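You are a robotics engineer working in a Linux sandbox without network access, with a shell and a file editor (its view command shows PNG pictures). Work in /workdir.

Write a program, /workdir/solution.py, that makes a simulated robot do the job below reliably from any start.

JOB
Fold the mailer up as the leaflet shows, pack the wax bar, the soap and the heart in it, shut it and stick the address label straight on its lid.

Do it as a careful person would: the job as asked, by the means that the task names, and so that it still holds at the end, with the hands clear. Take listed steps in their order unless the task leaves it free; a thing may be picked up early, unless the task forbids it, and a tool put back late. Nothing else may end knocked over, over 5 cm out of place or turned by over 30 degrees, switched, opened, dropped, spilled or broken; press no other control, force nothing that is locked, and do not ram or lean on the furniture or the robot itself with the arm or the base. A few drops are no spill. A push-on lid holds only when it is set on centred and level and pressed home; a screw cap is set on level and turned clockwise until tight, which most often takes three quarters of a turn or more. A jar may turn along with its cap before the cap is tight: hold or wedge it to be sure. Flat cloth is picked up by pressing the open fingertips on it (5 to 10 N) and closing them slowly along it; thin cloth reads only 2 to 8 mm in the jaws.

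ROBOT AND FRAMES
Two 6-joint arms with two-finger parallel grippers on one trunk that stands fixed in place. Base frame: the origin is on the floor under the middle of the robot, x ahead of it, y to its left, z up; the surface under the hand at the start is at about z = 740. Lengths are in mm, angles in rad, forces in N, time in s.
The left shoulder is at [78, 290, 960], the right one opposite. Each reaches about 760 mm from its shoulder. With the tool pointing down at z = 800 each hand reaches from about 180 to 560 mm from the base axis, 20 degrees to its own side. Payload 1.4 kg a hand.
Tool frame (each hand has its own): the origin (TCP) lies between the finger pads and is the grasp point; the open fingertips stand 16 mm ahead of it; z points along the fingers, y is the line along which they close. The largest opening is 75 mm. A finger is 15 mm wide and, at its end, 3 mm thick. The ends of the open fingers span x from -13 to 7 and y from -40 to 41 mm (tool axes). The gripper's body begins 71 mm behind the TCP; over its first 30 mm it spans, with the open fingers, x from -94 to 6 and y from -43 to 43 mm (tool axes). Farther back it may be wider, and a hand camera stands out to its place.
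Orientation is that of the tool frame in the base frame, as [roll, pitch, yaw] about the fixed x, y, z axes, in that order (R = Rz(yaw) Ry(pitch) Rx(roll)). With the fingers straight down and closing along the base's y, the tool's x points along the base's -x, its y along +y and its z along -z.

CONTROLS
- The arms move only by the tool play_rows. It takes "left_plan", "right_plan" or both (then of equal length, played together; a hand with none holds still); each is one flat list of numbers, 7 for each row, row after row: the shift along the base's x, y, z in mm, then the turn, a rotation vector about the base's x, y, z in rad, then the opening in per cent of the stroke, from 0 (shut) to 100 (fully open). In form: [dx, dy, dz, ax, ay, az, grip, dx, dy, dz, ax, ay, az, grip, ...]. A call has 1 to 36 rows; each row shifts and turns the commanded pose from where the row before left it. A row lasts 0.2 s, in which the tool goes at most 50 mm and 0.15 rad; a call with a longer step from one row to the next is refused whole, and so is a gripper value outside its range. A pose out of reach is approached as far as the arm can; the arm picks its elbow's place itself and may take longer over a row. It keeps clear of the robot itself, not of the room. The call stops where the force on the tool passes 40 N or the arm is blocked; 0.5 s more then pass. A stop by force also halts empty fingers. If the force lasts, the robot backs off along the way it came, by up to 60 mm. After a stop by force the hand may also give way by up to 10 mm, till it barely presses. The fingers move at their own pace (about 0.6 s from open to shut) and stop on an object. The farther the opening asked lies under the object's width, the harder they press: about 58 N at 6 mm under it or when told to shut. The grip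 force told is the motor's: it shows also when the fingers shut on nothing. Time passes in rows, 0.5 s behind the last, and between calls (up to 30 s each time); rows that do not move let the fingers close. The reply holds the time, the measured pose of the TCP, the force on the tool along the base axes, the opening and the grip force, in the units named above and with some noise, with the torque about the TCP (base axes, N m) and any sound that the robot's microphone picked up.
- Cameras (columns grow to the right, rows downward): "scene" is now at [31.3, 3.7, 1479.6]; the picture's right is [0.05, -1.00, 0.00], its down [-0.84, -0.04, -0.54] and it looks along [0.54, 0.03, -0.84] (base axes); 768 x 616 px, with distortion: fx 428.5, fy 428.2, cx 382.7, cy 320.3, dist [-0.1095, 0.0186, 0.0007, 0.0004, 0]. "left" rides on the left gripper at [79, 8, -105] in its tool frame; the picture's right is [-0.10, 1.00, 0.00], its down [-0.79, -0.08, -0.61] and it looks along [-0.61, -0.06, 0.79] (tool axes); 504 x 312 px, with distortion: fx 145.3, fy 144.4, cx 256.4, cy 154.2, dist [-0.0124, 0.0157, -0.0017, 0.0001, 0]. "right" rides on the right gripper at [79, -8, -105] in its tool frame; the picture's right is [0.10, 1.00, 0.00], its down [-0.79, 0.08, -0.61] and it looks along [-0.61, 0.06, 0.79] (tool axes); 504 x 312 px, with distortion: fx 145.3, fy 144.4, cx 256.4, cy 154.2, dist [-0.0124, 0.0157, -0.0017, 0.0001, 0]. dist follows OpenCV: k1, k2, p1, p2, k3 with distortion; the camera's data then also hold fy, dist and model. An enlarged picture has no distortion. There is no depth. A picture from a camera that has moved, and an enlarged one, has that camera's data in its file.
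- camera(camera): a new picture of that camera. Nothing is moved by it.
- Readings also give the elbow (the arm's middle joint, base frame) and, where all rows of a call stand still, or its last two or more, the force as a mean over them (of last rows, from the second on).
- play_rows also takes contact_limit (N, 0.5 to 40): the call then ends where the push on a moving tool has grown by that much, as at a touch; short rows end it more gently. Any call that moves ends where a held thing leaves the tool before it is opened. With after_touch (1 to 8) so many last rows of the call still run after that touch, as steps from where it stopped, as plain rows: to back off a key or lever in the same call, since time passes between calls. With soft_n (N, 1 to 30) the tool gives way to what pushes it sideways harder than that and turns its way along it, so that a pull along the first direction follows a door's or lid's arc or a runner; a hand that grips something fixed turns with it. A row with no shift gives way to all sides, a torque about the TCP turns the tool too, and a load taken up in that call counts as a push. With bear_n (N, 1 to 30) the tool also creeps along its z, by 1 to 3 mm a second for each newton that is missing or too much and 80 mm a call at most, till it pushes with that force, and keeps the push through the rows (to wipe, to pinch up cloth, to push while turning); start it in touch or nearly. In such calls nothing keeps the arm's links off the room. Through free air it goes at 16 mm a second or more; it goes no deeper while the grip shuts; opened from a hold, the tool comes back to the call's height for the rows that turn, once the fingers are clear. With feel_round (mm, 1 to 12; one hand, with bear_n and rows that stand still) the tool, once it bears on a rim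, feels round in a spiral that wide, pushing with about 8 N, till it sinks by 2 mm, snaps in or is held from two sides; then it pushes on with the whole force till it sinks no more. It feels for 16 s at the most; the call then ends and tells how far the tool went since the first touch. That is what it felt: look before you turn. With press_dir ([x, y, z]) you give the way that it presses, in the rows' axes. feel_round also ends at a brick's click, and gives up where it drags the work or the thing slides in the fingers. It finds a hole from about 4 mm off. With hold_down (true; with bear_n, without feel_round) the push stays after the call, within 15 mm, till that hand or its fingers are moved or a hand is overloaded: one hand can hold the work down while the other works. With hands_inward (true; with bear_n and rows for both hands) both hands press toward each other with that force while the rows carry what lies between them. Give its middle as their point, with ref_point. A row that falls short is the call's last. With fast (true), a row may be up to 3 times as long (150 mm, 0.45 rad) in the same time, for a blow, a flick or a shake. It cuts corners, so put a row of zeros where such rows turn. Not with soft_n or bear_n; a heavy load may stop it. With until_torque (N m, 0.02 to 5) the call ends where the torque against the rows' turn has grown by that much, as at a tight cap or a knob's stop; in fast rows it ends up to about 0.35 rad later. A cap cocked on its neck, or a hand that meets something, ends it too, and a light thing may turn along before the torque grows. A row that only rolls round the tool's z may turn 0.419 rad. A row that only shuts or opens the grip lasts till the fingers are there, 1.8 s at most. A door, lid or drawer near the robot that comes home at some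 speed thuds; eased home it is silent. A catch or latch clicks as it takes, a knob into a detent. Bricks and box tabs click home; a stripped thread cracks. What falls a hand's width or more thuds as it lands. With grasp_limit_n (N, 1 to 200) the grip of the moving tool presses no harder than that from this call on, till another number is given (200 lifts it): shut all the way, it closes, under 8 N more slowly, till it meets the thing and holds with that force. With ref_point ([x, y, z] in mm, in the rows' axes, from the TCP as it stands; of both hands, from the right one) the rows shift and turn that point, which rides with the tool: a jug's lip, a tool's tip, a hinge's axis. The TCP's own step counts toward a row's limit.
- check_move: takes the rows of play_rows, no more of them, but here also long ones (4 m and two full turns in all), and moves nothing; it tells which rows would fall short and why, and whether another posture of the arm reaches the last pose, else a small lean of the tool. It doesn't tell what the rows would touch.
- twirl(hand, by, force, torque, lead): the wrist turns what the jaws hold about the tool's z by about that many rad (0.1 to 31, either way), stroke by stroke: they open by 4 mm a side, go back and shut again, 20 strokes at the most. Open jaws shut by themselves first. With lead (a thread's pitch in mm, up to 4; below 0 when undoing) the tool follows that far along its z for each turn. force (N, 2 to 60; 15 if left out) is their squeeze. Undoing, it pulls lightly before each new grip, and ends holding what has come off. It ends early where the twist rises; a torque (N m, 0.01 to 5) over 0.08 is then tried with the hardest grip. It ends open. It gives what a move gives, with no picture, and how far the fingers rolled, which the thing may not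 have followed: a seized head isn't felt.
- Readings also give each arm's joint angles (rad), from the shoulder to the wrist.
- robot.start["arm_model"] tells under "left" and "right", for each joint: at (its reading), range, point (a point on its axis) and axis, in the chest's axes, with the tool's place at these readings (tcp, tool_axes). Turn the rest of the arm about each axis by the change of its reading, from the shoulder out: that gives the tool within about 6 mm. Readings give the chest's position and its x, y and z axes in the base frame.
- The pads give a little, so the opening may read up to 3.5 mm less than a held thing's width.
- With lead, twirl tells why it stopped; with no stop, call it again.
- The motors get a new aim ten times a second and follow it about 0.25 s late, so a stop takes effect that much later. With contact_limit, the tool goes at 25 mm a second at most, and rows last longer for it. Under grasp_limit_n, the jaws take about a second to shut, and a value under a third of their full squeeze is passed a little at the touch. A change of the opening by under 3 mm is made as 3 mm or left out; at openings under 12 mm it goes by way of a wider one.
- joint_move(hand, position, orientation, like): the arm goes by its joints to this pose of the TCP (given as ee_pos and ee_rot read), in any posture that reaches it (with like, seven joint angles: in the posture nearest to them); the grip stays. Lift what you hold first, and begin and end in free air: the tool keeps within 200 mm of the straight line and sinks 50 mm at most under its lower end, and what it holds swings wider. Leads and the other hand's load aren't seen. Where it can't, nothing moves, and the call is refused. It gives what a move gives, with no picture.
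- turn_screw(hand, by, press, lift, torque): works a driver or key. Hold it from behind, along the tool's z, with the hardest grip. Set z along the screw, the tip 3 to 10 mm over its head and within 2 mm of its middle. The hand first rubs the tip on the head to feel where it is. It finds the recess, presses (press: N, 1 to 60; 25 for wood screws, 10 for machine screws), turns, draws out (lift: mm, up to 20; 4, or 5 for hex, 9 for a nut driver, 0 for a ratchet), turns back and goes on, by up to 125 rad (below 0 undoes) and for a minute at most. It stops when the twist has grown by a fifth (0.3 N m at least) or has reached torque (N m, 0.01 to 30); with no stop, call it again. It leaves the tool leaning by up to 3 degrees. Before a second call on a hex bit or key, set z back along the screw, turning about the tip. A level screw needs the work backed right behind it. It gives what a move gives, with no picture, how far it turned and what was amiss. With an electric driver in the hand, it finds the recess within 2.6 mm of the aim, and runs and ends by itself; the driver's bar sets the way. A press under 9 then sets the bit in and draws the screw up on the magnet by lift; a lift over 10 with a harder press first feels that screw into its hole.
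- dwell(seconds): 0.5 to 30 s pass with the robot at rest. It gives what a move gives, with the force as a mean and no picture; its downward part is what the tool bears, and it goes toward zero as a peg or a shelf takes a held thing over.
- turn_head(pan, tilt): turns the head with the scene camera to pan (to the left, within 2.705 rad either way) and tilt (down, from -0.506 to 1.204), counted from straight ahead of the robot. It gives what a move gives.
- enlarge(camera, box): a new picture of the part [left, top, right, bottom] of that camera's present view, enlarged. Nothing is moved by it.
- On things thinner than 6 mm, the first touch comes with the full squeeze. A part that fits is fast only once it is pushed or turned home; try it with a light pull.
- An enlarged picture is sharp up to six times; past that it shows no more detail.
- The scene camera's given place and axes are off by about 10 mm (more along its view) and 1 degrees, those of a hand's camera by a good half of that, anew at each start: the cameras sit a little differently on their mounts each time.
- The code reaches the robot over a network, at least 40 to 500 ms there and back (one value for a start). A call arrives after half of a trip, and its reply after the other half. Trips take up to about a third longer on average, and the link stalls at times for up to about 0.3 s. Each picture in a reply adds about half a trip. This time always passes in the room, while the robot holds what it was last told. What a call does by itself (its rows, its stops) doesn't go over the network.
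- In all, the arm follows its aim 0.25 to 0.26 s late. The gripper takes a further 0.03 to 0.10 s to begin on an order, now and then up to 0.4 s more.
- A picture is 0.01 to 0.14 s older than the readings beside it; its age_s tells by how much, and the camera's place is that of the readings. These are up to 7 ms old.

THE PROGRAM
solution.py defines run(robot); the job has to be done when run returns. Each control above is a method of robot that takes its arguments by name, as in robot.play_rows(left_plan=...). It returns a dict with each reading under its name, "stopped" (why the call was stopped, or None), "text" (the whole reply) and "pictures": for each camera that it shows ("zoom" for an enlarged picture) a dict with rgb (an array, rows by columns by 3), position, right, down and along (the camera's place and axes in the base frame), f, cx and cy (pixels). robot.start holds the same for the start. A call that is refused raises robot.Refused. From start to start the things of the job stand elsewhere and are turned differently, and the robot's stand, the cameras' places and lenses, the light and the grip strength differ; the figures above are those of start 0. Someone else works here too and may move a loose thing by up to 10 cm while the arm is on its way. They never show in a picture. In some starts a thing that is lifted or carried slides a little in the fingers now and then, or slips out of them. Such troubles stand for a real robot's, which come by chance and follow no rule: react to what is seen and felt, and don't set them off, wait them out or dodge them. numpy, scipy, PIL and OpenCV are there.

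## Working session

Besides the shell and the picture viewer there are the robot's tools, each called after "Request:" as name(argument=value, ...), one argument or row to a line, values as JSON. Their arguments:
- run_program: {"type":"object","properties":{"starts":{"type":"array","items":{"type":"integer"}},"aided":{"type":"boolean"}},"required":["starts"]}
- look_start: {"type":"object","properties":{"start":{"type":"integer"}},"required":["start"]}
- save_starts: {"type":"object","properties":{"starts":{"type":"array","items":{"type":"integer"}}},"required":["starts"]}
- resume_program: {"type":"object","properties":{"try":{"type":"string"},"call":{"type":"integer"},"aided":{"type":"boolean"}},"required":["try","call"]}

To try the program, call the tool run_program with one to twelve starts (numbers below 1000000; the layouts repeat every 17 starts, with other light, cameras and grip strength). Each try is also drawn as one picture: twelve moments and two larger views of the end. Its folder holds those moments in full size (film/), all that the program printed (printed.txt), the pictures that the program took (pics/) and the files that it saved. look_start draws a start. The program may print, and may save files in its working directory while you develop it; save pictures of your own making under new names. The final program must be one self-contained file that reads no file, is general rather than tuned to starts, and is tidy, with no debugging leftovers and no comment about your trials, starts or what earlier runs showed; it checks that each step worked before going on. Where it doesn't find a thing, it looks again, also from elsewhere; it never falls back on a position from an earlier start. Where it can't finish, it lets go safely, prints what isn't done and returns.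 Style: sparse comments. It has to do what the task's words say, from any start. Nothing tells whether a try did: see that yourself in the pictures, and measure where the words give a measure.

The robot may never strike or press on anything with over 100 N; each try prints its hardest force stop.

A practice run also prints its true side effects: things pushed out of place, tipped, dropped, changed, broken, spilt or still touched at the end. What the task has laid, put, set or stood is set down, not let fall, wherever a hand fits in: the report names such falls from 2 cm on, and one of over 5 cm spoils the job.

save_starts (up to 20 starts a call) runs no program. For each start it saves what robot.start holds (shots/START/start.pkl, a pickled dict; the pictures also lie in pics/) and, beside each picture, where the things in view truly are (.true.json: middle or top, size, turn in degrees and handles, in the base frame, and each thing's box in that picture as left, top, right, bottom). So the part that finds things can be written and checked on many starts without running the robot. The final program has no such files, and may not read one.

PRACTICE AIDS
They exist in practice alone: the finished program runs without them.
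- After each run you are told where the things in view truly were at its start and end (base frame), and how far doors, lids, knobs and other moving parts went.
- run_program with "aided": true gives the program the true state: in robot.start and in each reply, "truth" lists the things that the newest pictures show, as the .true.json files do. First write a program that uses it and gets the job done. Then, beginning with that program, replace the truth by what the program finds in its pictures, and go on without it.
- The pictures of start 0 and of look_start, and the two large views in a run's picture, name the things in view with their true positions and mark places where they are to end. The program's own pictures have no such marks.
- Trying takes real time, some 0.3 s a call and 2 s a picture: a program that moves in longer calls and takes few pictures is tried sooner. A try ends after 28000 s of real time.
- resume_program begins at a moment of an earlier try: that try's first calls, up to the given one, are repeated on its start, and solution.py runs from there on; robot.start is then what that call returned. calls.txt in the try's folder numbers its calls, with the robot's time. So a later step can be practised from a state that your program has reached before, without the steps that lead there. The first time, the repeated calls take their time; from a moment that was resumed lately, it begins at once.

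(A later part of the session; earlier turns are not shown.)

```bash
cd /workdir && sed -n 1131,1660p /tmp/t.py
```

```text
    def parked(self, hand):
        return np.linalg.norm(self.rig.tip(hand) - PARK[hand][:3, 3]) < 40

    def unmoved(self):
        """Tells whether the mailer still lies where it did."""
        before = self.mailer
        self.look()
        if not lies_at(self.mailer, before.place, 12):
            return False
        self.mailer = before
        return True

    def approach(self, hand, way):
        self.go(hand, way)
        expect(not self.parked(OTHER[hand]) or self.unmoved(), "the mailer has been moved")

    def press(self, hand, p, lean, force, gap=0.0):
        """Holds the mailer down at p with the shut fingers."""
        down = self.way(p, lean, gap=gap)
        self.approach(hand, Way(backed(down.t, 20, 60), gap))
        self.rig.move({hand: backed(down.t, 6, 10)})
        self.rig.move({hand: [down, Way(force=-force * Z)]}, 8)

    def leave(self, hand, back=20, up=60, gap=None):
        rig = self.rig
        here = rig.at(hand)
        rig.way[hand] = Way(here, rig.way[hand].gap, rig.force(hand))
        rig.move({hand: [here, Way(gap=gap), backed(here, 12), backed(here, back), backed(here, back, up)]}, 25)

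    def park(self, *hands):
        for hand in (hands or HANDS) * 3:
            if not self.parked(hand):
                self.bring(hand, Way(PARK[hand], 0))
                self.rig.catch_up(hand)

    def look(self, *creases, radius=260):
        """Finds the mailer's place and the angles of the given creases, each within its range, anew."""
        rig = self.rig
        view = rig.close_up(apply(self.mailer.place, (0, 30, 60)), radius)
        hidden = arm_mask(view, shapes_now(rig))
        groups = [[self.name(n) for n in c[0].split("+")] for c in creases]

        def fit(mailer):
            mailer = fit_mailer(view, hidden, mailer, [], (14, 8))[0]
            for i, (_, *angles) in enumerate(creases):
                mailer = scan_crease(view, hidden, mailer, groups[i], angles, sum(groups[i + 1:], []))
            return fit_mailer(view, hidden, mailer, sum(groups, []))

        best = fit(self.mailer)
        if best[1] < 0.7:
            best = max(best, fit(search_mailer(view, hidden, self.mailer)), key=lambda b: b[1])
        if best[1] > 0.25:
            self.mailer = best[0]
        else:
            expect(radius < 400, "the mailer is not to be made out")
            self.look(*creases, radius=420)
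        return self.mailer.angle

    def carry(self, hand, place, tilt=np.eye(4)):
        """Slides the held mailer to another place and tilts it there. Gives the hand's pose without the tilt."""
        rig, start = self.rig, self.mailer.place
        held = inv(start) @ rig.way[hand].t
        rig.move({hand: [blend(start, place, s) @ held for s in np.linspace(0, 1, 5)] + [place @ tilt @ held]}, 12)
        self.mailer = Mailer(place, self.mailer.angle)
        return place @ held


# ---- Walls and ears ----

GRIP = 15


def get_under_lid(b, up, push):
    """Rolls a finger under the end of the tuck and lifts the lid on it. Tells whether the lid came up."""
    rig, offset = b.rig, up * Z

    def roll(p, lean, force=(0, 0, 0), lean_x=0):
        return b.way(p + offset, (lean_x, lean, 180), force, off=(0, -2, 0))

    def lifted(angle, lean, y=293, push=push, lean_x=0):
        p = b.on("tuck", (-30, y, 0), {"back": angle, "lid": angle, "tuck": angle / 4})[0]
        inward = unit(vec(-30, 59, 0) - p)
        return roll(p, lean, push * inward + 0.1 * angle * np.cross(inward, X), lean_x)

    before, edge = vec(-30, 301, 0), vec(-30, 294, 0)
    b.go(L, roll(before + (0, 2, 45), -20))
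    rig.move({L: [roll(before + (0, 1, 15), -20), roll(before, -20), roll(before, -20, (0, 0, -2))]}, 8)
    rig.move({L: [roll(edge, -20, force) for force in ((0, -1, -2), (0, -4, -2), (0, -4, -1.5))]}, 4)
    rig.move({L: roll(edge, -20, (0, -3, -1))}, 4)
    felt = (rig.tip(L) - roll(edge, -20).t[:3, 3]) @ b.mailer.place[:3, :3]
    offset = offset + np.clip(felt * (0, 1, 0.6), (0, -6, -1), (0, 0, 2))
    rolling = [roll(edge, -5, (0, -3, -0.5)), lifted(0.5, 5), lifted(1.5, 20), lifted(2.5, 56), lifted(4, 62, 275, 1)]
    rig.move({L: rolling}, 4)
    rig.move({L: [lifted(8, 62, 275, 0, -20), b.way((-30, 255, 80), (-33, 65, 183))]}, 8)
    return b.look(("back", 0, 40), ("lid", 0, 30), ("tuck", 0, 20))["back"] > 6


def raise_back(b, most):
    """Lifts the lid on a finger and pushes the back wall over."""
    rig = b.rig

    def at(angle, force=0.0):
        return b.push("back", {"back": angle}, (-30, 104, -1.5), (0, max(135 - angle, 5), 180), force)

    b.press(R, (-25, -42, 2), (-1, -53, 179), 15)
    if b.mailer.angle["back"] < 25:
        under = any(get_under_lid(b, *how) for how in ((1, 3.5), (2, 5), (0, 4.5)))
        expect(under, "the finger doesn't get under the lid")
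        arc = ((226, 91, (-32, 72, 185)), (181, 87, (-28, 72, 185)), (135, 87, (-24, 71, 180)),
               (102, 80, (-15, 57, 180)), (73, 68, (-10, 45, 180)))
        rig.move({L: [b.way((-30, y, z), lean) for y, z, lean in arc]}, 10)
    else:
        b.go(L, Way(backed(at(b.mailer.angle["back"] - 20).t, 50), 0))
    rig.move({R: Way(force=-20 * Z)})
    rig.move({L: [at(a, 2) for a in (85, 100, 112, 125)] + [at(138, 8), at(most, 12)]}, 12)
    rig.ask("dwell", seconds=4)
    away = [b.way((-30, 120, 50), (-10, 55, 180)), b.way((-30, 200, 120), (-10, 45, 180))]
    rig.move({L: [at(a) for a in (140, 130, 115, 100, 85)] + away}, 14)
    b.mailer = b.mailer.bent({"back": 85, "lid": 0, "tuck": 0, "left back ear": -15, "right back ear": -15})
    b.leave(R)


def raise_front(b):
    rig, a = b.rig, b.mailer.angle
    grab = b.push("tuck", {}, (-30, 275, CARD / 2), (-25, 90 - a["back"] - a["lid"] - a["tuck"], 180), gap=50)
    b.approach(L, Way(backed(grab.t, 50), 50))
    rig.move({L: grab}, 15)
    rig.grip(L, 0, grasp_limit_n=GRIP)
    expect(rig.width(L) > 1, "the tuck is not in the fingers")
    level_again = b.carry(L, level(425, 45, -25), about(PANELS["back"].crease, -24))
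    low = (0, -54, 180)
    b.go(R, b.way((-35, -140, 40), low))
    rig.move({R: [b.way((-35, -135, 7), low), b.way((-35, -102, 5), low)]}, 12)
    rig.move({L: level_again}, 10)
    b.leave(L, 50, 10, gap=40)
    b.press(L, (-30, 16, 2), (-22, 3, 180), 22, 16)
    b.look(("front", 5, 35), ("back", 65, 95))
    over_front(b)


def over_front(b):
    rig = b.rig

    def at(angle, force=0):
        return b.push("front", {"front": angle}, (-35, -102, -1.5), (0, -curve(angle, {110: 56, 130: 50}), 180), force)

    b.fold(R, [at(a, curve(a, {20: 4, 40: 6, 90: 6, 110: 3.5, 130: 3.5, 140: 8})) for a in range(20, 141, 10)])
    rig.move({R: [at(a) for a in (130, 110, 90, 65)] + [b.way((-35, -140, 75), (0, -45, 180))]}, 14)
    b.leave(L)


def hold_front(b, x, lean):
    """Pinches the front wall with the hand that doesn't work on this side, and stands the wall up."""
    rig, hand, angle = b.rig, b.holder, b.mailer.angle["front"]
    grab = b.push("front", {}, (x, -96, CARD / 2), (lean, 0, 180), gap=36)
    grab.t = pose(grab.t[:3, 3], about(b.mailer.crease("front"), angle - 90)[:3, :3] @ grab.t[:3, :3])
    b.approach(hand, Way(backed(grab.t, 25, 35), 36))
    rig.move({hand: grab}, 12)
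    rig.grip(hand, 0, grasp_limit_n=GRIP)
    expect(rig.width(hand) > 1, "the front wall is not in the fingers")
    if angle < 86:
        rig.move({hand: about(b.mailer.crease("front"), 87 - angle) @ grab.t})
        b.mailer.angle["front"] = 87


# Where the finger pushes each ear, and how the hand leans as the ear's angle grows.
EARS = {"front ear": ((137, -92, -2), {0: (35, -18, -6), 40: (41, -22, -12), 80: (52, -7, -11), 120: (46, 5, -10),
                                       160: (36, 10, -10)}),
        "back ear": ((140, 85, -2), {30: (55, 5, -70), 60: (60, -6, -68), 75: (57, -16, -45), 90: (54, -12, -15),
                                     120: (43, -20, -10), 160: (39, -25, -18)})}


def fold_ears(b):
    rig, hand = b.rig, b.worker
    for ear, (p, leans) in EARS.items():
        def at(angle, force=0.0):
            return b.push(ear, {ear: angle}, p, curve(angle, leans), force)

        now = b.mailer.angle[b.name(ear)]
        if now > 82:
            continue
        before = at(now - 25)
        b.go(hand, Way(backed(before.t, 45, 15), 0))
        rig.move({hand: [before, at(now, 1)]}, 12)
        b.fold(hand, [at(a, curve(a, {75: 2.0, 100: 1.2})) for a in (*range(0, 151, 15), 160) if a > now + 5])
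        rig.move({hand: [at(a) for a in (150, 125, 100)] + [shifted(backed(at(85).t, 20), 50 * Z)]}, 14)
        b.mailer.angle[b.name(ear)] = 98


def side_way(b, outer, over, force=0.0):
    """The inner finger on the side flap, with the outer wall at an angle and the inner wall turned over from it."""
    total = outer + over
    gap = curve(total, {70: 0, 110: 60, 180: 60, 225: 44, 250: 28})
    lean = curve(total, {30: 50, 70: 40, 100: 30, 180: 20, 225: 10, 250: 3})
    top = min(0.7 * over, 90)
    angles, tilt = {"outer": outer, "top": top, "inner": over - top}, curve(total, {60: 0, 120: -10})
    return b.push("inner", angles, (208, -35, -1.5), (lean, tilt, -90), force, gap=gap, off=(0, gap / 2, 0))


def raise_side(b):
    """Raises the outer side wall and breaks the creases at its top."""
    rig, hand = b.rig, b.worker
    held = rig.way[b.holder].t
    rig.move({b.holder: pose(held[:3, 3] + 22 * Z, turn(b.mailer.place[:3, 1], -6 * b.side) @ held[:3, :3])}, 10)
    low = (49, 0, -90)
    b.go(hand, b.way((255, -38, 40), low))
    rig.move({hand: [b.way((246, -38, 8), low), b.way((212, -38, 7), low)]}, 12)
    rig.move({b.holder: [held, Way(force=-12 * Z)]}, 8)
    rising = [side_way(b, a, 10, 1.5) for a in range(10, 91, 16)]
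    b.fold(hand, rising + [side_way(b, 90, a, 3) for a in range(25, 101, 15)], 2)
    back = [side_way(b, *a) for a in ((90, 80), (80, 55), (60, 35), (35, 25))]
    rig.move({hand: back + [shifted(back[-1].t, 60 * Z)]}, 14)


def stand_back(b):
    """Pushes the back wall upright by the lid's wing; only then do its ears fit under the side wall's top."""
    rig, hand, back = b.rig, b.worker, b.mailer.angle["back"]

    def at(angle, force=0.0):
        return b.push("wing", {"back": angle}, (120, 184, -1), (55, -12, 0), force, gap=60, off=(0, -30, 0))

    b.go(hand, Way(backed(at(back - 6).t, 45), 60))
    rig.move({hand: [at(back - 6), at(back, 0.5), at(91, 1.2), at(91, 1.2)]}, 5)
    rig.move({hand: [at(80), backed(at(80).t, 45)]}, 8)


def roll_side(b):
    """Holds the outer wall up with one finger, rolls the inner wall over with the other and squeezes the two."""
    rig, hand = b.rig, b.worker

    def cup(over, outer=90, force=(-2, 0, -3)):
        top = min(0.65 * over, 90)
        angles = {"outer": outer, "top": top, "inner": over - top}
        inner = b.on("inner", (207, -35, 0), angles)[0]
        outer = b.on("outer", (98.25 + curve(over, {50: 54, 90: 42, 135: 28, 160: 22}), -35, 0), angles)[0]
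        dx, _, dz = outer - inner
        return b.way((inner + outer) / 2, (math.degrees(math.atan2(-dz, dx)), -12, -90), force, math.hypot(dx, dz))

    def astride(gap, z, lean=0):
        return b.way((98.5 + (62 - z) * max(-lean, 0) * DEG - max(gap, 9) / 2, -35, z), (lean, -12, -90), (-0.5, 0, 0),
                     gap)

    first = cup(60, 85, (0, 0, 0))
    leaning = about(b.mailer.crease(b.name("outer")), b.mailer.angle[b.name("outer")] - 95)
    before = pose(apply(leaning, first.t[:3, 3]), first.t[:3, :3])
    b.go(hand, Way(shifted(before, b.mailer.place[:3, :3] @ (36 * b.side, 0, 12)), first.gap))
    rig.move({hand: [before, first, cup(65, 90, (-2, 0, -1))]}, 10, grasp_limit_n=25)
    b.fold(hand, [cup(over) for over in range(80, 129, 16)], 0)
    rig.move({hand: [astride(44, 26, 12), astride(40, 13), astride(40, 13, -11)]}, 5)
    for squeeze in (4, 6, 8):
        rig.move({hand: astride(31, 13, -11)}, 5, grasp_limit_n=25)
        closing = [astride(22, 13, -9), astride(12, 13.5, -5), astride(0, 14, -1)]
        rig.move({hand: closing + [astride(0, 14, 2)] * 2 + [astride(0, 14)] * 3}, 2)
        draw_down(b, squeeze)
        if rig.clicked:
            break
    rig.move({hand: [Way(gap=20), Way(shifted(rig.way[hand].t, 3 * Z), 40), Way(shifted(rig.way[hand].t, 35 * Z), 60),
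                     b.way((110, -35, 125), (15, -12, -90), gap=70)]}, 12, grasp_limit_n=GRIP)


def draw_down(b, squeeze):
    """Slides a light grip down the rolled wall, which draws its tabs into the slots."""
    rig, hand = b.rig, b.worker
    wall = apply(inv(b.mailer.place), rig.tip(hand))[0] * b.side

    def along(z, gap, force=0):
        return b.way((wall, -35, z), (0, -12, -90), (0, 0, -force), gap)

    rig.move({hand: [Way(gap=15)] * 2 + [along(18, 15)]}, 8)
    rig.grip(hand, 0, grasp_limit_n=squeeze)
    rig.move({hand: [along(5, 0, 19), along(5, 0, 19), along(5, 0)]}, 3)


def seat_side(b):
    """Presses the side wall's top home, at other places too as long as the tabs haven't clicked."""
    rig, hand = b.rig, b.worker

    def at(x, z):
        return b.way((x, -22, z), (-2, -18, 0))

    b.approach(hand, at(93, 90))
    for x in (93, 90, 95):
        rig.move({hand: [Way(), at(x, 74)]}, 8)
        rig.settle(hand, at(x, 74).t[:3, 3])
        rig.move({hand: [Way(shifted(rig.way[hand].t, -9 * Z), force=-f * Z) for f in (0, 5)]}, 6)
        for force in (12, 19):
            rig.move({hand: Way(force=-force * Z)})
        if rig.clicked:
            break
    b.leave(hand)


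# ---- Lid ----

def fold_tuck(b):
    rig, hand, a = b.rig, b.worker, b.mailer.angle
    flat = inv(b.mailer.bent({"back": 90, "lid": 0, "tuck": 0}).poses()["tuck"]) @ b.way((50, 59, 211), (50, 0, 0)).t

    def at(tuck, lid=0.0):
        return b.mailer.bent({"tuck": tuck, "lid": a["lid"] + lid}).poses()["tuck"] @ flat

    b.go(hand, Way(backed(at(a["tuck"]), 30, 15), 40))
    rig.move({hand: at(a["tuck"])}, 12)
    rig.grip(hand, 0, grasp_limit_n=25)
    rig.move({hand: [at(tuck, -tuck / 12) for tuck in np.linspace(a["tuck"], 93, 8)]}, 10)
    rig.ask("dwell", seconds=3)
    rig.move({hand: [at(75, -3), at(50)]}, 12)
    b.leave(hand, 35, 15, gap=40)
    a["tuck"] = 45


def twist_wing(b):
    """Breaks the wing's crease in a pinch: a push on the flat wing would bend the lid instead."""
    rig, hand, now = b.rig, b.worker, b.mailer.angle[b.name("wing")]
    flat = b.push("wing", {"wing": 0}, (124, 192, CARD / 2), (57, -b.mailer.angle["lid"], 0)).t

    def at(angle):
        return about(b.mailer.crease(b.name("wing")), angle) @ flat

    b.go(hand, Way(backed(at(now), 40), 44))
    rig.move({hand: at(now)}, 12)
    rig.grip(hand, 0, grasp_limit_n=25)
    rig.move({hand: [at(a) for a in np.linspace(now, 78, 6)] + [Way()] * 3}, 10)
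    rig.move({hand: [at(55), at(38), Way(gap=30), Way(), backed(at(38), 40)]}, 12)
    b.mailer.angle[b.name("wing")] = 35


def fold_wing(b, most):
    rig, hand = b.rig, b.worker

    def at(angle, force=0.0):
        tilt = curve(angle, {-25: 8, 0: 12, 30: 10, 120: -20, 155: -38})
        return b.push("wing", {"wing": angle}, (133, 180, -2), (57, tilt, 0), force)

    if b.mailer.angle[b.name("wing")] < 30:
        twist_wing(b)
    now = b.mailer.angle[b.name("wing")]
    b.go(hand, Way(backed(at(now - 30).t, 35), 0))
    rig.move({hand: [at(now - 30), at(now, 0.7)]}, 12)
    b.fold(hand, [at(a, curve(a, {45: 1.5, 75: 2.6, 100: 1.9})) for a in (*range(50, most - 7, 15), most) if a > now])
    rig.move({hand: [at(a) for a in (most - 12, 120, 95)] + [backed(at(80).t, 30, 10)]}, 14)
    b.mailer.angle[b.name("wing")] = 90


def lead_lid(b):
    """Wedges the corner of lid and tuck between the fingers and leads it down, the tuck behind the front wall."""
    rig, hand = b.rig, b.worker

    def corner(lid, tuck, across=0.0, along=0.0, gap=None):
        """The front finger on the tuck, pushing across and along the lid, and the rear one on the lid or a gap away."""
        def tips(angle):
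            angles = {"lid": lid, "tuck": angle}
            return b.on("lid", (10, 210.9, 0), angles)[0], b.on("tuck", (10, 278.9, 0), angles)[0]

        rear, front = tips(max(tuck, 112))
        span, normal = rear - front, b.on("lid", Z, {"lid": lid})[1]
        gap = gap or np.linalg.norm(span)
        force, slope = across * normal + along * np.cross(X, normal), math.degrees(math.atan2(span[2], span[1]))
        way = b.way(tips(tuck)[1] + gap / 2 * unit(span), (33, 0, 0), force, gap)
        way.t = pose(way.t[:3, 3], turn(b.mailer.place[:3, 0], slope) @ way.t[:3, :3])
        return way

    lid = b.mailer.angle["lid"]
    b.approach(hand, Way(backed(corner(lid, 22, gap=66).t, 10, 10), 66))
    rig.move({hand: [corner(lid, 35, gap=66), corner(lid + 1, 60, 0.5, 1.5, 66), corner(lid + 3, 85, 0, 3, 64),
                     corner(lid + 4, 106, 0, 4, 58)]}, 8)
    rig.move({hand: [corner(lid + 4, 112, 0, 4)] * 3 + [corner(lid + 4, 121, 0, 3)] * 5}, grasp_limit_n=25)
    rig.move({hand: [corner(a, 121, 2.2, curve(a, {20: 3.0, 60: 1.5})) for a in np.linspace(lid + 4, 68, 7)[1:]]}, 6)


def press_lid(b):
    """Presses the lid with the rear finger while the front one clears the front wall. Tells whether it went home."""
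    rig, hand = b.rig, b.worker

    def pressing(lid, force, gap=62):
        return b.push("lid", {"lid": lid}, (10, 205, 0), (22, -25, 0), force, gap=gap, off=(0, -gap / 2, 0))

    if b.parked(hand):
        b.approach(hand, pressing(45, 0))
    else:
        rig.move({hand: pressing(70, 2.5, 42)}, 6)
    rig.move({hand: [pressing(a, f) for a, f in ((71, 2.5), (72, 2.5), (80, 3.5), (90, 4))]}, 6)
    for f in (8, 14):
        rig.move({hand: Way(force=-f * Z)})
    rig.ask("dwell", seconds=3)
    height = rig.tip(hand)[2] - TABLE
    b.leave(hand)
    return height < 60


# ---- Goods ----

HEART = vec(*[(25.5 * math.sin(t) ** 3, 4 + 1.59 * np.dot((13, -5, -2, -1), np.cos(t * np.arange(1, 5))))
              for t in np.linspace(0, 2 * math.pi, 32)])
GOODS = {"wax bar": flat_outline(vec((45, -20.5), (45, 20.5))),
         "soap": flat_outline(vec((34, -23.5), (34, 23.5))),
         "heart": HEART}
# Where the jaws take each thing: their middle in its frame, the bearing across them, and the width between them.
GRASPS = {"wax bar": [(0, 0, 0, 41)],
          "soap": [(0, 0, 0, 47)],
          "heart": [(0, 9, 90, 51), (-6.5, 3.3, 46, 45), (6.5, 3.3, -46, 45)]}
THICK = 16.0
PACK_LEAN = 36
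FREE = vec(400, 380, TABLE + THICK)


def rim_of(name, place):
    return apply(place, np.pad(GOODS[name], ((0, 0), (0, 1))))


def colours(view):
    """Masks of each thing's colour, of its paper band and of the bare table, all measured against the table."""
    r, g, b = np.log(np.moveaxis(cv2.GaussianBlur(view.rgb, (3, 3), 0), -1, 0) + 8.0)
    u, v = (d - np.median(d[view.wood] if view.wood.any() else d) for d in (r - g, b - g))
    own = {"wax bar": (v > 0.5) & (v + 2 * u > 0.45) & (u < 0.2),
           "soap": (u < -0.04) & (u > -0.35) & (v < -0.13),
           "heart": u > 0.4}
    return own, (v > 0.2) & (np.abs(u + 0.2) < 0.2), (np.abs(u) < 0.1) & (np.abs(v) < 0.13) | view.teal


def find_left_edge(view, edge):
    grid = np.moveaxis(np.mgrid[edge + 40:640:4, 380:600:2, TABLE:TABLE + 1], 0, -1)[:, :, 0]
    return 380 + 2 * (view.sample(colours(view)[2], view.project(grid)).mean(0) > 0.25).sum()


def find_good(view, hidden, name, near, reach, edge):
    """The thing's place within reach of the point near on the level where it lies, or None."""
    own, paper, bare = colours(view)
    vote = np.where(own[name], 1.0, np.where(bare | np.any(list(own.values()), 0), -1.0, 0.3 * paper)) * (1 - hidden)
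    cell, k = 1.5, 46

    def ground(image, middle, n):
        grid = middle + cell * np.moveaxis(np.mgrid[-n:n + 1, -n:n + 1, :1], 0, -1)[:, :, 0]
        return grid, view.sample(image, view.project(grid))

    grid, seen = ground(own[name] * (1 - hidden), near + THICK / 2 * Z, int(reach / cell))
    seen = cv2.GaussianBlur(np.float32(seen * (grid[..., 0] > edge)), (0, 0), 15, borderType=cv2.BORDER_CONSTANT)
    middle = grid[np.unravel_index(seen.argmax(), seen.shape)]
    grid, seen = ground(vote, middle, k + 30)
    ray = middle - view.pose[:3, 3]
    best = (0, None)
    for yaw in range(0, 360 if name == "heart" else 180, 3):
        slices = [stencil(GOODS[name], yaw, cell, k, z * THICK * ray[:2] / ray[2]) for z in np.linspace(-0.45, 0.45, 4)]
        score = cv2.matchTemplate(seen, np.max(slices, 0), cv2.TM_CCORR)
        i, j = np.unravel_index(score.argmax(), score.shape)
        best = max(best, (score[i, j], level(*grid[i + k, j + k, :2], yaw, near[2])), key=lambda b: b[0])
    share = best[0] * cell ** 2 / cv2.contourArea(np.float32(GOODS[name]))
    return best[1] if share > 0.42 else None


def see_goods(b, names):
    """Finds the things on the table, where need be with the left hand's camera."""
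    rig, middle = b.rig, vec(b.edge + 250, 290, TABLE)
    view = rig.close_up(middle, 380)
    hidden = arm_mask(view, shapes_now(rig))
    found = {n: find_good(view, hidden, n, middle, 310, b.edge - 30) for n in names}
    for x, y, spin in ((400, 300, 180), (380, 120, 200), (300, 420, 160), (390, -20, 130)):
        missing = [n for n in names if found[n] is None]
        if missing:
            b.go(L, Way(hand_pose((x, y, TABLE + 230), -10, 0, spin), 75))
            view = rig.hand_view(L)
            hidden = arm_mask(view, shapes_now(rig))
            found |= {n: find_good(view, hidden, n, vec(x + 60, y, TABLE), 260, b.edge - 30) for n in missing}
    for n in names:
        if found[n] is None:
            raise Failed(f"the {n} is not to be seen")
    return found


def grasp_pose(grip, lean, tilt=0):
    """The hand at a level frame whose y runs from jaw to jaw, leaning toward its camera."""
    return grip @ hand_pose((-lean / 11, 0, 6 + abs(tilt) / 3), lean, tilt, 0)


def leeway(b, t):
    shapes, dots = [Shape(b.rig.arm[L], shifted(t, up * Z), 70) for up in (0, 50)], b.standing()[::3]
    return min(min(100 * s.room - 12, s.off_trunk() - 12, s.off_table() - 5, s.distance(dots).min()) for s in shapes)


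def grasps(b, name, place, others, leans):
    """The ways for the left hand to take the thing, the best first: grip in the thing's frame, width, lean, tilt."""
    ways = []
    for (x, y, bearing, width), flip, lean, tilt in itertools.product(GRASPS[name], (0, 180), leans, (0, -8, 8)):
        grip = level(x, y, bearing + flip, 0)
        room = leeway(b, grasp_pose(place @ grip, lean, tilt))
        jaws = apply(place @ grip, [(0, s * (width / 2 + 12), 0) for s in (1, -1)])
        free = min([np.linalg.norm(rim_of(n, p)[:, None] - jaws, axis=-1).min() for n, p in others.items()] + [20])
        if room > 0:
            ways.append((min(room, 12) + free - abs(tilt) - abs(lean - 15) / 5, (grip, width, lean, tilt)))
    return [way for _, way in sorted(ways, key=lambda w: -w[0])]


def holds(rig, width):
    return abs(rig.width(L) - width) < 7


def tip_over(b, place, bearing):
    """Sweeps the flat of the fingers over the height of a lying thing, which lays it down if it stands on edge."""
    for lean, flip in itertools.product((-20, -10, 0, 10, 25), (0, 180)):
        grip = level(*place[:2, 3], bearing + flip, TABLE + THICK + 5)
        ahead = math.copysign(1, grip[:3, 1] @ (FREE - grip[:3, 3]))
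        start, end = (grasp_pose(grip @ pose((8, ahead * y, 0)), lean) for y in (-45, 25))
        if min(leeway(b, start), leeway(b, end)) > 2:
            b.go(L, Way(shifted(start, 50 * Z), 0))
            return b.rig.move({L: [start, end, shifted(end, 50 * Z)]}, 8)


def pick(b, name, place, grip, width, lean, tilt):
    """Takes the thing and lifts it a little. Gives the pose of the hand where it took it, or None."""
    rig, gap = b.rig, min(width + 24, 72)
    b.go(L, Way(backed(grasp_pose(place @ grip, lean, tilt), 25, 35), gap))
    view = rig.hand_view(L, [130, 50, 380, 205])
    seen = find_good(view, arm_mask(view, shapes_now(rig)[:1]), name, place[:3, 3], 50, b.edge - 30)
    if seen is None:
        return None
    if name != "heart" and seen[:3, 0] @ place[:3, 0] < 0:
        seen = seen @ level(0, 0, 180, 0)
    if np.linalg.norm(seen[:3, 3] - place[:3, 3]) < 25 and abs(wrap(yaw_of(seen) - yaw_of(place))) < 20:
        low = grasp_pose(seen @ grip, lean, tilt)
        rig.move({L: [shifted(low, 25 * Z), low]}, 10)
        rig.settle(L, low[:3, 3], 1.5, tries=2)
        rig.grip(L, 0, grasp_limit_n=GRIP)
        if holds(rig, width) and rig.move({L: shifted(low, 38 * Z)}, 10, holding=True) and holds(rig, width):
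            b.misses = 0
            return low
        if rig.width(L) > 25:
            rig.move({L: shifted(low, 2 * Z)}, 10)
        b.leave(L, 15, 50, gap)
    b.misses += 1
```

```bash
cd /workdir && sed -n 1661,2200p /tmp/t.py
```

```text
    if b.misses > 1:
        tip_over(b, place, 60 * b.misses)
    return None


def set_down(b, t, width):
    rig = b.rig
    rig.move({L: [shifted(t, 6 * Z), shifted(t, -0.5 * Z)]}, 6)
    rig.move({L: [Way(gap=width + 5)] * 3})


def put_on_table(b, t, width):
    if holds(b.rig, width):
        b.bring(L, Way(shifted(t, 40 * Z), 0), 50)
    if b.rig.width(L) > 30:
        set_down(b, t, width)
        b.leave(L, 15, 50, width + 16)


def draw_near(b, place):
    """Draws a thing that can't be grasped where it lies toward the free part of the table, with a finger on its top."""
    top = place[:3, 3] + THICK * Z
    toward = unit(FREE - top)
    start, end = finger_pose(L, top), finger_pose(L, top + 90 * toward)
    b.go(L, Way(shifted(start, 45 * Z), 0))
    b.rig.move({L: [start, Way(force=-5 * Z), Way(end, 0, 2 * toward - 5 * Z)]}, 10)
    b.leave(L)


def in_the_way(name, place):
    """Tells whether the thing lies where the blank is turned or where the hand gets under its lid."""
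    x, y, _ = rim_of(name, place).T
    return (y < np.where((x > 315) & (x < 490), 398, 298)).any()


# Spots by the table's left edge: how far ahead, and how far in from it.
SPOTS = ((560, 0), (565, 92), (470, 0), (370, 0), (270, 0), (635, 48), (232, 92))


def park_good(b, name, found):
    """Puts the thing down where the folding leaves it alone and the hand can take it again for packing."""
    place, others = found[name], {n: p for n, p in found.items() if n != name}
    spots = [vec(x, min(b.left_edge - 36, 458) - y, TABLE) for x, y in SPOTS]
    spots = [p for p in spots if p[0] > b.edge + 45 and all(np.linalg.norm(p - o[:3, 3]) > 88 for o in others.values())]
    ways = grasps(b, name, place, others, (-25, -10, 5, 15, 25, 35, 45))
    for way, spot, swing in itertools.product(ways, spots, (0, -20, 20, -40, 40, -80, 80)):
        goal = level(*spot[:2], math.degrees(math.atan2(300 - spot[1], 60 - spot[0])) + swing)
        there, clear = grasp_pose(goal, *way[2:]), not in_the_way(name, shifted(goal @ inv(way[0]), -5 * Y))
        if clear and min(leeway(b, there), leeway(b, grasp_pose(goal, PACK_LEAN))) > 4:
            if pick(b, name, place, *way) is not None:
                put_on_table(b, there, way[1])
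            break
    else:
        draw_near(b, place)
    b.park(L)


def clear_goods(b):
    for _ in range(6):
        found = see_goods(b, GOODS)
        left = [n for n, p in found.items() if in_the_way(n, p)]
        if not left:
            return b.park(L)
        park_good(b, max(left, key=lambda n: found[n][1, 3]), found)
    raise Failed("the goods can't be moved out of the way")


def packed(b):
    """The things whose colour shows on the mailer's floor, each with the x of its middle and the y of its rear end."""
    view = b.rig.close_up(apply(b.mailer.place, (0, 0, 20)), 330)
    own, grid = colours(view)[0], np.mgrid[-86:87:2, -56:57:2, 14:15].reshape(3, -1).T
    uv = view.project(apply(b.mailer.place, grid))
    seen = {n: grid[view.sample(own[n], uv) > 0.5] for n in GOODS}
    return {n: (p[:, 0].mean(), np.percentile(p[:, 1], 99) - 2) for n, p in seen.items() if len(p) > 70}


def misplaced(name, x, rear):
    """The shift that takes a packed thing out of the way of the lid's wings and tuck."""
    side, front = abs(x) + GRASPS[name][0][3] / 2, rear - np.ptp(GOODS[name][:, 0])
    return vec(-8 * np.sign(x) if side > 80 else 0, -43 - front if front < -50 else 0, 0)


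def in_mailer(b, x, up, back=0.0, y=4):
    return backed(grasp_pose(b.mailer.place @ level(x, y, -90, CARD + up), PACK_LEAN, -np.clip(x, -35, 35) / 6), back)


def way_in(b, x):
    """Low round the lid and in from the front."""
    return [in_mailer(b, -250, 52, y=50), in_mailer(b, -150, 15, 95), in_mailer(b, x / 2, 15, 95),
            in_mailer(b, x, 54, 14), in_mailer(b, x, 24)]


def pack_good(b, name, x, found, up=0.0):
    rig, others = b.rig, {n: p for n, p in found.items() if n != name}
    ways = [way for way in grasps(b, name, found[name], others, (PACK_LEAN,)) if way[3] == 0]
    if not ways:
        return park_good(b, name, found)
    width, taken, path = ways[0][1], pick(b, name, found[name], *ways[0]), way_in(b, x)
    if taken is None:
        return b.park(L)
    if b.bring(L, Way(path[0], 0), 50) and b.unmoved() and rig.move({L: path[1:]}, 18, holding=True):
        set_down(b, in_mailer(b, x, up, y=7), width)
        rig.move({L: path[-1]}, 10)
        rig.move({L: path[-2::-1]}, 28)
    else:
        put_on_table(b, taken, width)
    b.park(L)


def make_room(b, x, gap):
    """Parts two packed things with the backs of the jaws, aiming off against the way that they landed off."""
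    rig, path, middle = b.rig, way_in(b, x), np.clip(-5.5 - x, -8, 3)
    b.approach(L, Way(path[0], 0))
    rig.move({L: path[1:]}, 28)
    rig.move({L: in_mailer(b, x, -1)}, 6)
    opening = [Way(in_mailer(b, x + (middle - x) * min(2 * s, 1), -1), gap * s) for s in np.linspace(0.1, 1, 10)]
    rig.move({L: opening + [Way()] * 3})
    rig.move({L: [Way(gap=gap - 12), in_mailer(b, middle, 24)]}, 10)
    rig.move({L: way_in(b, 0)[-2::-1]}, 28)
    b.park(L)


def draw_in(b, x, shift):
    """Shifts the packed thing that lies at x with a finger on its top."""
    rig, x = b.rig, np.clip(0.8 * x, -46, 46)
    path, top = way_in(b, x), in_mailer(b, x, 11, y=4 - shift[1])
    shift = b.mailer.place[:3, :3] @ shift
    b.approach(L, Way(path[0], 0))
    rig.move({L: path[1:-1] + [shifted(top, 13 * Z)]}, 28)
    rig.move({L: [top, Way(force=-4 * Z)]}, 4)
    goal = rig.tip(L) + shift
    for drag in np.arange(0.7, 5, 0.7):
        if (goal - rig.tip(L)) @ unit(shift) > 1:
            rig.move({L: Way(shifted(top, shift), 0, drag * unit(shift) - 4 * Z)}, 4)
    b.leave(L, 14, 10)
    rig.move({L: way_in(b, np.clip(x, -35, 35))[-2::-1]}, 20)
    b.park(L)


# ---- Label ----

LABEL = flat_outline(vec((32, -42), (32, 42)))
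FEEDER_TOP = 816.5


def whiteness(view, blot):
    return cv2.morphologyEx(view.rgb.min(2), cv2.MORPH_CLOSE, np.ones((blot, blot), np.uint8)).astype(np.float32)


def search_label(view, hidden, middle, reach, yaws):
    """Where on the level of middle a white label stands out most from the ground round it."""
    cell, k = 2.5, 29
    n = int(reach / cell) + k
    grid = middle + cell * np.moveaxis(np.mgrid[-n:n + 1, -n:n + 1, :1], 0, -1)[:, :, 0]
    uv = view.project(grid)
    white = np.log(view.sample(whiteness(view, 3), uv, 90) + 15)
    white[view.sample(hidden, uv) > 0.5] = np.log(90)
    best = (-1e9, None)
    for yaw in yaws:
        inner, outer = stencil(LABEL, yaw, cell, k), stencil(LABEL + 12 * np.sign(LABEL), yaw, cell, k)
        outer[inner > 0] = 0
        score = cv2.matchTemplate(white, inner / inner.sum() - outer / outer.sum(), cv2.TM_CCORR)
        i, j = np.unravel_index(score.argmax(), score.shape)
        best = max(best, (score[i, j], pose(grid[i + k, j + k], turn(Z, yaw))), key=lambda b: b[0])
    return best[1]


def fit_label(view, hidden, place, spread, reaches=(14, 8, 4, 2, 2)):
    """Fits the label's pose, free to change by about spread; gives it with the share of its rim that fits."""
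    rim, along = (np.column_stack([p, np.zeros(len(p))]) for p in along_polygon(LABEL, 2.0))
    scale = view.f[0] / np.linalg.norm(place[:3, 3] - view.pose[:3, 3])
    white, x = whiteness(view, int(3 * scale) | 1), np.zeros(6)

    def model(x):
        return place @ nudge(x * spread * np.repeat((1, DEG), 3))

    for reach in scale * vec(*reaches) / 1.5:
        uv = view.project(apply(model(x), rim))
        normal = view.project(apply(model(x), rim + np.cross(along, Z))) - uv
        side = view.project(apply(model(x), rim + along)) - uv
        across = side[:, ::-1] * (1, -1) / (np.linalg.norm(side, axis=1, keepdims=True) + 1e-9)
        normal = across * np.sign((across * normal).sum(1, keepdims=True))
        s = np.arange(-reach - 2, reach + 2.01, 0.25)
        line = ndimage.gaussian_filter1d(view.sample(white, uv[:, None] + s[:, None] * normal[:, None]), 2, axis=1)
        drop = (line[:, :-16] - line[:, 16:]) * np.minimum(line[:, :-16] / np.percentile(line, 85), 1) ** 3
        uv = uv + s[8 + drop.argmax(1), None] * normal
        free = view.inside(uv, 4) & (view.sample(hidden, uv) < 0.5)
        ok = free & (drop.max(1) > 0.2 * np.percentile(line, 85))

        def error(x):
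            return np.concatenate([((view.project(apply(model(x), rim)) - uv) * normal).sum(1) * ok, 0.3 * x])

        fit = optimize.least_squares(error, x, loss="cauchy", f_scale=max(reach / 4, 0.7), max_nfev=15)
        x = fit.x
    return model(x), (ok & (np.abs(fit.fun[:-6]) < max(1.2, 0.7 * scale))).sum() / max(free.sum(), 50)


def find_label(b):
    """Finds the label on its feeder, where need be with the right hand's camera."""
    rig, middle = b.rig, vec(450, -420, FEEDER_TOP)
    for y in (None, -330, -450):
        if y:
            b.go(R, Way(hand_pose((400, y, FEEDER_TOP + 170), -10, 0, 180), 75))
        view = rig.hand_view(R) if y else rig.close_up(middle, 300)
        place = search_label(view, arm_mask(view, shapes_now(rig)), middle, 230, range(-180, 0, 4))
        view = view if y else rig.close_up(place[:3, 3], 110)
        place, share = fit_label(view, arm_mask(view, shapes_now(rig)), place, vec(10, 10, 0, 0, 0, 10))
        if share > 0.6:
            return place
    raise Failed("the label is not to be seen on its feeder")


def label_pinch(slant, roll, pitch=45, depth=14):
    """The hand's pose in the label's frame when it holds the label's near end."""
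    return pose((0, depth - 42, 0), turn(X, -pitch) @ frame(turn(Z, slant) @ Y, roll * Z))


def take_label(b):
    """Peels the label off its feeder. Gives its pose in the hand."""
    rig, arm = b.rig, b.rig.arm[R]
    place = find_label(b)

    def merit(choice):
        shapes = [Shape(arm, backed(place @ label_pinch(*choice), back), 34) for back in (0, 50)]
        return min(min(s.room * 100, s.off_trunk(), 25) for s in shapes) - 0.2 * abs(choice[0])

    choice = max(((slant, roll) for slant in range(-30, 11, 5) for roll in (1, -1)), key=merit)
    b.go(R, Way(backed(place @ label_pinch(*choice), 45, 10), 34))
    view = rig.hand_view(R, [150, 60, 360, 190])
    place, share = fit_label(view, arm_mask(view, shapes_now(rig)[1:]), place, vec(10, 10, 3, 0, 0, 5))
    expect(share > 0.6, "the label is not where it was")
    place[:3, 3] = view.on_level(view.project(place[:3, 3]), FEEDER_TOP)[0]
    pinch = place @ label_pinch(*choice, 45, 14 + 2 * b.tries)
    rig.move({R: [backed(pinch, 25), pinch]}, 6)
    rig.settle(R, pinch[:3, 3])
    low = rig.way[R].t
    closing = [Way(shifted(low, 12 * s * Z), 34 * (1 - s)) for s in (0.2, 0.4, 0.6, 0.8, 1, 1, 1)]
    rig.move({R: closing}, grasp_limit_n=GRIP)
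    rig.move({R: [shifted(low, 30 * Z), shifted(low, 90 * Z)]}, 6)
    return inv(label_pinch(*choice, 0, 10))


def label_goal(b):
    return b.mailer.place @ pose((20, 0, 64))


def label_in_hand(rig, held):
    """The label's pose in the hand, with its shift and turn in the fingers as they are seen."""
    view, pinch = rig.close_up((rig.at(R) @ held)[:3, 3], 130), pose((0, -32, 0))
    drooping = rig.at(R) @ held @ pinch @ pose((0, 0, 0), turn(X, -7)) @ inv(pinch)
    seen, share = fit_label(view, arm_mask(view, shapes_now(rig)), drooping, vec(5, 3, 1, 4, 1, 5), (20, 12, 6, 3, 2))
    change = inv(rig.at(R) @ held) @ seen
    expect(share > 0.45, "the label is not in the fingers")
    return held @ pinch @ level(apply(change, pinch[:3, 3])[0], 0, yaw_of(change), 0) @ inv(pinch)


def stick_label(b, held):
    rig = b.rig

    def hanging(up, pitch=34):
        return label_goal(b) @ pose((0, 42, up), turn(X, -pitch)) @ pose((0, -42, 0)) @ inv(held)

    def finger(x, y, up=0.0, force=0.0):
        return Way(label_goal(b) @ hand_pose((x, y, up), -30, 8, 170), 0, -force * Z)

    for _ in range(3):
        b.bring(R, Way(hanging(90, 16), 0), 85)
        if b.unmoved():
            break
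    for up in (80, 74):
        rig.move({R: hanging(up, 16)}, 10)
        held = label_in_hand(rig, held)
    goal = label_goal(b)
    rig.move({R: hanging(26)}, 14)
    rig.move({R: [hanging(12), hanging(3)]}, 4)
    rig.move({R: goal @ pose((0, -22, 1), turn(X, -28)) @ pose((0, 22, 0)) @ inv(held)}, 4)
    b.go(L, Way(backed(finger(0, 22).t, 20, 30), 0))
    rig.move({L: [finger(0, 22, 6), finger(0, 22), finger(0, 22, 0, 7)]}, 6)
    end = rig.way[R].t
    rig.move({R: [Way(end @ pose((0, 6 * np.sign(end[2, 1]), 0)), 14)] * 3})
    rig.move({R: [shifted(rig.way[R].t, -back * goal[:3, 1] + up * Z) for back, up in ((25, 0), (50, 30))]}, 4)
    b.park(R)
    rig.move({L: [finger(0, 22), finger(0, 22, 8)]}, 8)
    for x, y in ((0, -10), (0, -34), (-22, -34), (-22, 0), (-22, 34), (0, 34), (22, 34), (22, 0), (22, -34)):
        rig.move({L: [finger(x, y, 8), finger(x, y), finger(x, y, 0, 6), finger(x, y), finger(x, y, 8)]}, 12)
    b.leave(L)
    b.park(L)


def check_label(b):
    rig = b.rig
    b.look()
    view = rig.close_up(label_goal(b)[:3, 3], 130)
    hidden = arm_mask(view, shapes_now(rig))
    place = search_label(view, hidden, label_goal(b)[:3, 3], 30, yaw_of(b.mailer.place) + np.arange(-20, 21, 4))
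    place, share = fit_label(view, hidden, place, vec(10, 10, 0, 0, 0, 10))
    on_lid = inv(b.mailer.place) @ place
    expect(share > 0.6 and abs(on_lid[0, 3]) < 55 and abs(on_lid[1, 3] - 1.5) < 16, "the label is not all on the lid")
    expect(abs(yaw_of(on_lid)) < 5, "the label is askew")


# ---- The job ----

def survey(rig):
    """Finds the table and the blank, and fits the cameras and the arms to it."""
    rig.travel({h: Way(PARK[h], 0) for h in HANDS})
    rig.look_at(vec(450, 0, TABLE))
    for _ in range(3):
        blank = find_flat_blank(rig.scene_view())
        view = rig.close_up(apply(blank, (0, 60, 0)), 340)
        if not locate_camera(view, blank, (30, 20, 12, 8, 5, 3, 3))[0]:
            continue
        rig.scene_fix = inv(view.given) @ view.pose
        if all(calibrate_arm(rig, h, blank) for h in HANDS) and lies_at(see_flat(rig), blank, 3):
            break
    else:
        raise Failed("the flat mailer is not to be made out")
    shift = -np.append(np.mean([arm.x[6:8] for arm in rig.arm.values()], 0), 0)
    for hand, arm in rig.arm.items():
        arm.x[6:9] += shift
        rig.way[hand] = Way(shifted(rig.way[hand].t, shift), 0)
    rig.scene.pose = shifted(rig.scene.pose, shift)
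    rig.scene_fix = inv(rig.scene.given) @ rig.scene.pose
    edge = find_table_edge(rig.scene)
    return Bench(rig, Mailer(shifted(blank, shift)), edge, find_left_edge(rig.scene, edge))


TRIES = 4
PACKING = level(417, 45, -60)
FRONT, BACK, BACK_EAR, LID = ("front", 70, 100), ("back", 55, 100), ("back ear", -70, 140), ("lid", -12, 14)


def back_wall(b):
    if b.mailer.angle["back"] < 10:
        b.mailer = slide_flat(b.rig, see_flat(b.rig), level(max(390, b.edge + 140), -10, 0), b.edge)
    raise_back(b, 156 + 3 * b.tries)
    b.park()
    angle = b.look(("back", 0, 90), ("left back ear+right back ear", -34, 0))
    expect(angle["back"] > 83.5 - 0.5 * b.tries, "the back wall doesn't stay up")


def front_wall(b):
    raise_front(b)
    b.park()
    expect(b.look(("front", 0, 120), BACK)["front"] > 68, "the front wall doesn't stay up")


def hold_at(b, place, x, press=8, lean=-40):
    if b.parked(b.holder):
        hold_front(b, x, lean)
    move_to(b, place, press)


def move_to(b, place, press):
    b.carry(b.holder, place)
    b.rig.move({b.holder: Way(force=-press * Z)})


def release(b):
    b.leave(b.holder, 30, 40, gap=36)
    b.park(b.holder)


def ears(b, hand, place):
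    b.turn_to(hand)
    hold_at(b, place, -58)
    b.look(FRONT, BACK, BACK_EAR)
    fold_ears(b)
    b.park(hand)
    release(b)
    angle = b.look(FRONT, BACK, ("front ear", -30, 140), BACK_EAR)
    expect(min(angle[b.name("front ear")], angle[b.name("back ear")]) > 82, "an ear doesn't stay in")


def side_wall(b, hand, raised_at, rolled_at):
    b.turn_to(hand)
    outer, rolled = b.name("outer"), ("outer+top+inner", 40, 90)
    if b.mailer.angle[outer] < 30:
        hold_at(b, raised_at, -20)
        if b.look(FRONT, BACK)["back"] < 84:
            stand_back(b)
        raise_side(b)
        b.park(hand)
        move_to(b, rolled_at, 10)
        b.mailer = b.mailer.bent({b.name("top"): 49, b.name("inner"): 4})
        expect(b.look(("outer", 0, 90), BACK)[outer] > 30, "the outer wall doesn't stay up")
    else:
        hold_at(b, rolled_at, -20, 10)
        b.look(FRONT, BACK)
    for _ in range(3):
        b.rig.clicked &= b.mailer.angle[outer] > 75
        if b.mailer.angle["back"] < 84:
            stand_back(b)
        roll_side(b)
        b.park(hand)
        b.mailer = b.mailer.bent({b.name("front ear"): 90, b.name("back ear"): 90})
        if b.look(rolled, BACK)[outer] > 75:
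            break
    release(b)
    expect(b.look(FRONT)[outer] > 75, "the inner wall doesn't stay rolled in")
    seat_side(b)
    b.park(hand)
    expect(b.look(rolled, FRONT, BACK)[outer] > 84 and b.rig.clicked, "the tabs haven't clicked home")


def tuck(b):
    b.turn_to(R)
    hold_at(b, level(435, 95, -90), -45, 10, -46)
    b.look(("lid", -10, 10))
    fold_tuck(b)
    b.park(R)
    expect(b.look(LID, ("tuck", 0, 56))["tuck"] > 25, "the tuck doesn't stay folded")
    b.mailer = b.mailer.bent({"tuck": 48})


def wing(b, hand, place):
    b.turn_to(hand)
    hold_at(b, place, -45, 10, -46)
    b.look(LID)
    fold_wing(b, 158 + 5 * b.tries)
    b.park(hand)
    if hand == L:
        b.carry(b.holder, PACKING)
    release(b)
    expect(b.look(LID, ("wing", 0, 110))[b.name("wing")] > 82, "the wing doesn't stay folded")


def bring_back(b):
    b.turn_to(L)
    if not lies_at(b.mailer, PACKING, 28):
        hold_at(b, PACKING, -45, 8, -46)
        release(b)
        b.look()


def pack(b):
    """Sets the wax bar and the soap down side by side, parts them and sets the heart between them, or else on them."""
    parted = drawn = 0
    for _ in range(14):
        inside = packed(b)
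        left = [n for n in GOODS if n not in inside]
        astray = [(at[0], misplaced(n, *at)) for n, at in inside.items() if misplaced(n, *at).any()]
        if not left and (not astray or drawn == 4):
            return
        bring_back(b)
        if not left:
            draw_in(b, *astray[drawn % len(astray)])
            drawn += 1
        elif left[0] != "heart":
            pack_good(b, left[0], {"wax bar": -35, "soap": 33}[left[0]], see_goods(b, left))
        else:
            low, high = inside["wax bar"][0] + 20.5, inside["soap"][0] - 23.5
            if high - low < 52 and parted < 2:
                make_room(b, (low + high) / 2, 47 + 6 * parted)
                parted += 1
            else:
                pack_good(b, "heart", (low + high) / 2, see_goods(b, left), THICK if high - low < 48 else 7)
        b.look()
    raise Failed("the goods don't stay in the mailer")


def shut(b):
    b.turn_to(L)
    if b.mailer.angle["lid"] < 15:
        bring_back(b)
    if b.mailer.angle["lid"] < 60:
        lead_lid(b)
    down = press_lid(b)
    b.go(L, b.way((110, 0, 190), (45, 0, 0), gap=62))
    from_side = b.rig.hand_view(L, [130, 30, 380, 185])
    hidden = arm_mask(from_side, shapes_now(b.rig))
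    b.park()
    b.mailer = b.mailer.bent({"lid": 90.5, "tuck": 89})
    b.look()
    lid = scan_crease(from_side, hidden, b.mailer, ["lid"], (0, 90), ["tuck"]).angle["lid"]
    if lid < 75 or not down:
        b.mailer = b.mailer.bent({"lid": lid, "tuck": curve(lid, {55: 62, 70: 95})})
        raise Failed("the lid doesn't stay shut")


def label(b):
    stick_label(b, take_label(b))


STEPS = (("moving the goods aside", clear_goods),
         ("raising the back wall", back_wall),
         ("raising the front wall", front_wall),
         ("folding the right ears", ears, R, level(400, 45, -90)),
         ("folding the left ears", ears, L, level(385, 0, -90)),
         ("rolling the left wall", side_wall, L, level(400, 0, -90), level(400, 0, -90)),
         ("rolling the right wall", side_wall, R, level(400, 150, -90), level(400, 60, -90)),
         ("folding the tuck", tuck),
         ("folding the right wing", wing, R, level(390, 50, -90)),
         ("folding the left wing", wing, L, level(380, -45, -90)),
         ("packing the goods", pack),
         ("shutting the lid", shut),
         ("sticking the label on", label),
         ("checking the label", check_label))


def let_go(b):
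    rig = b.rig
    if rig.way[L].gap == 0 and rig.width(L) > 35 and b.mailer.angle["left wing"] > 60:
        set_down(b, shifted(rig.way[L].t, (TABLE + 8 - rig.tip(L)[2]) * Z), rig.width(L))
    for hand in (b.worker, b.holder):
        if not b.parked(hand):
            b.leave(hand, 30, 40, gap=min(rig.width(hand) + 20, 75))
            b.park(hand)


def carry_out(b, step, *arguments):
    """Does a step. Where it fails, the hands let go, and it is begun again from what is seen then."""
    for b.tries in range(TRIES):
        try:
            if b.tries:
                b.look()
            return step(b, *arguments)
        except Exception as failure:
            print("Trouble:", failure)
            let_go(b)
    raise Failed("it failed again and again")


def run(robot):
    todo = list(STEPS)
    try:
        b = survey(Rig(robot))
        while todo:
            carry_out(b, *todo[0][1:])
            todo.pop(0)
        print("The mailer is folded, packed, shut and labelled.")
    except Exception as failure:
        print(f"Stopped, as {failure}. Not done:", ", ".join(name for name, *_ in todo))
```

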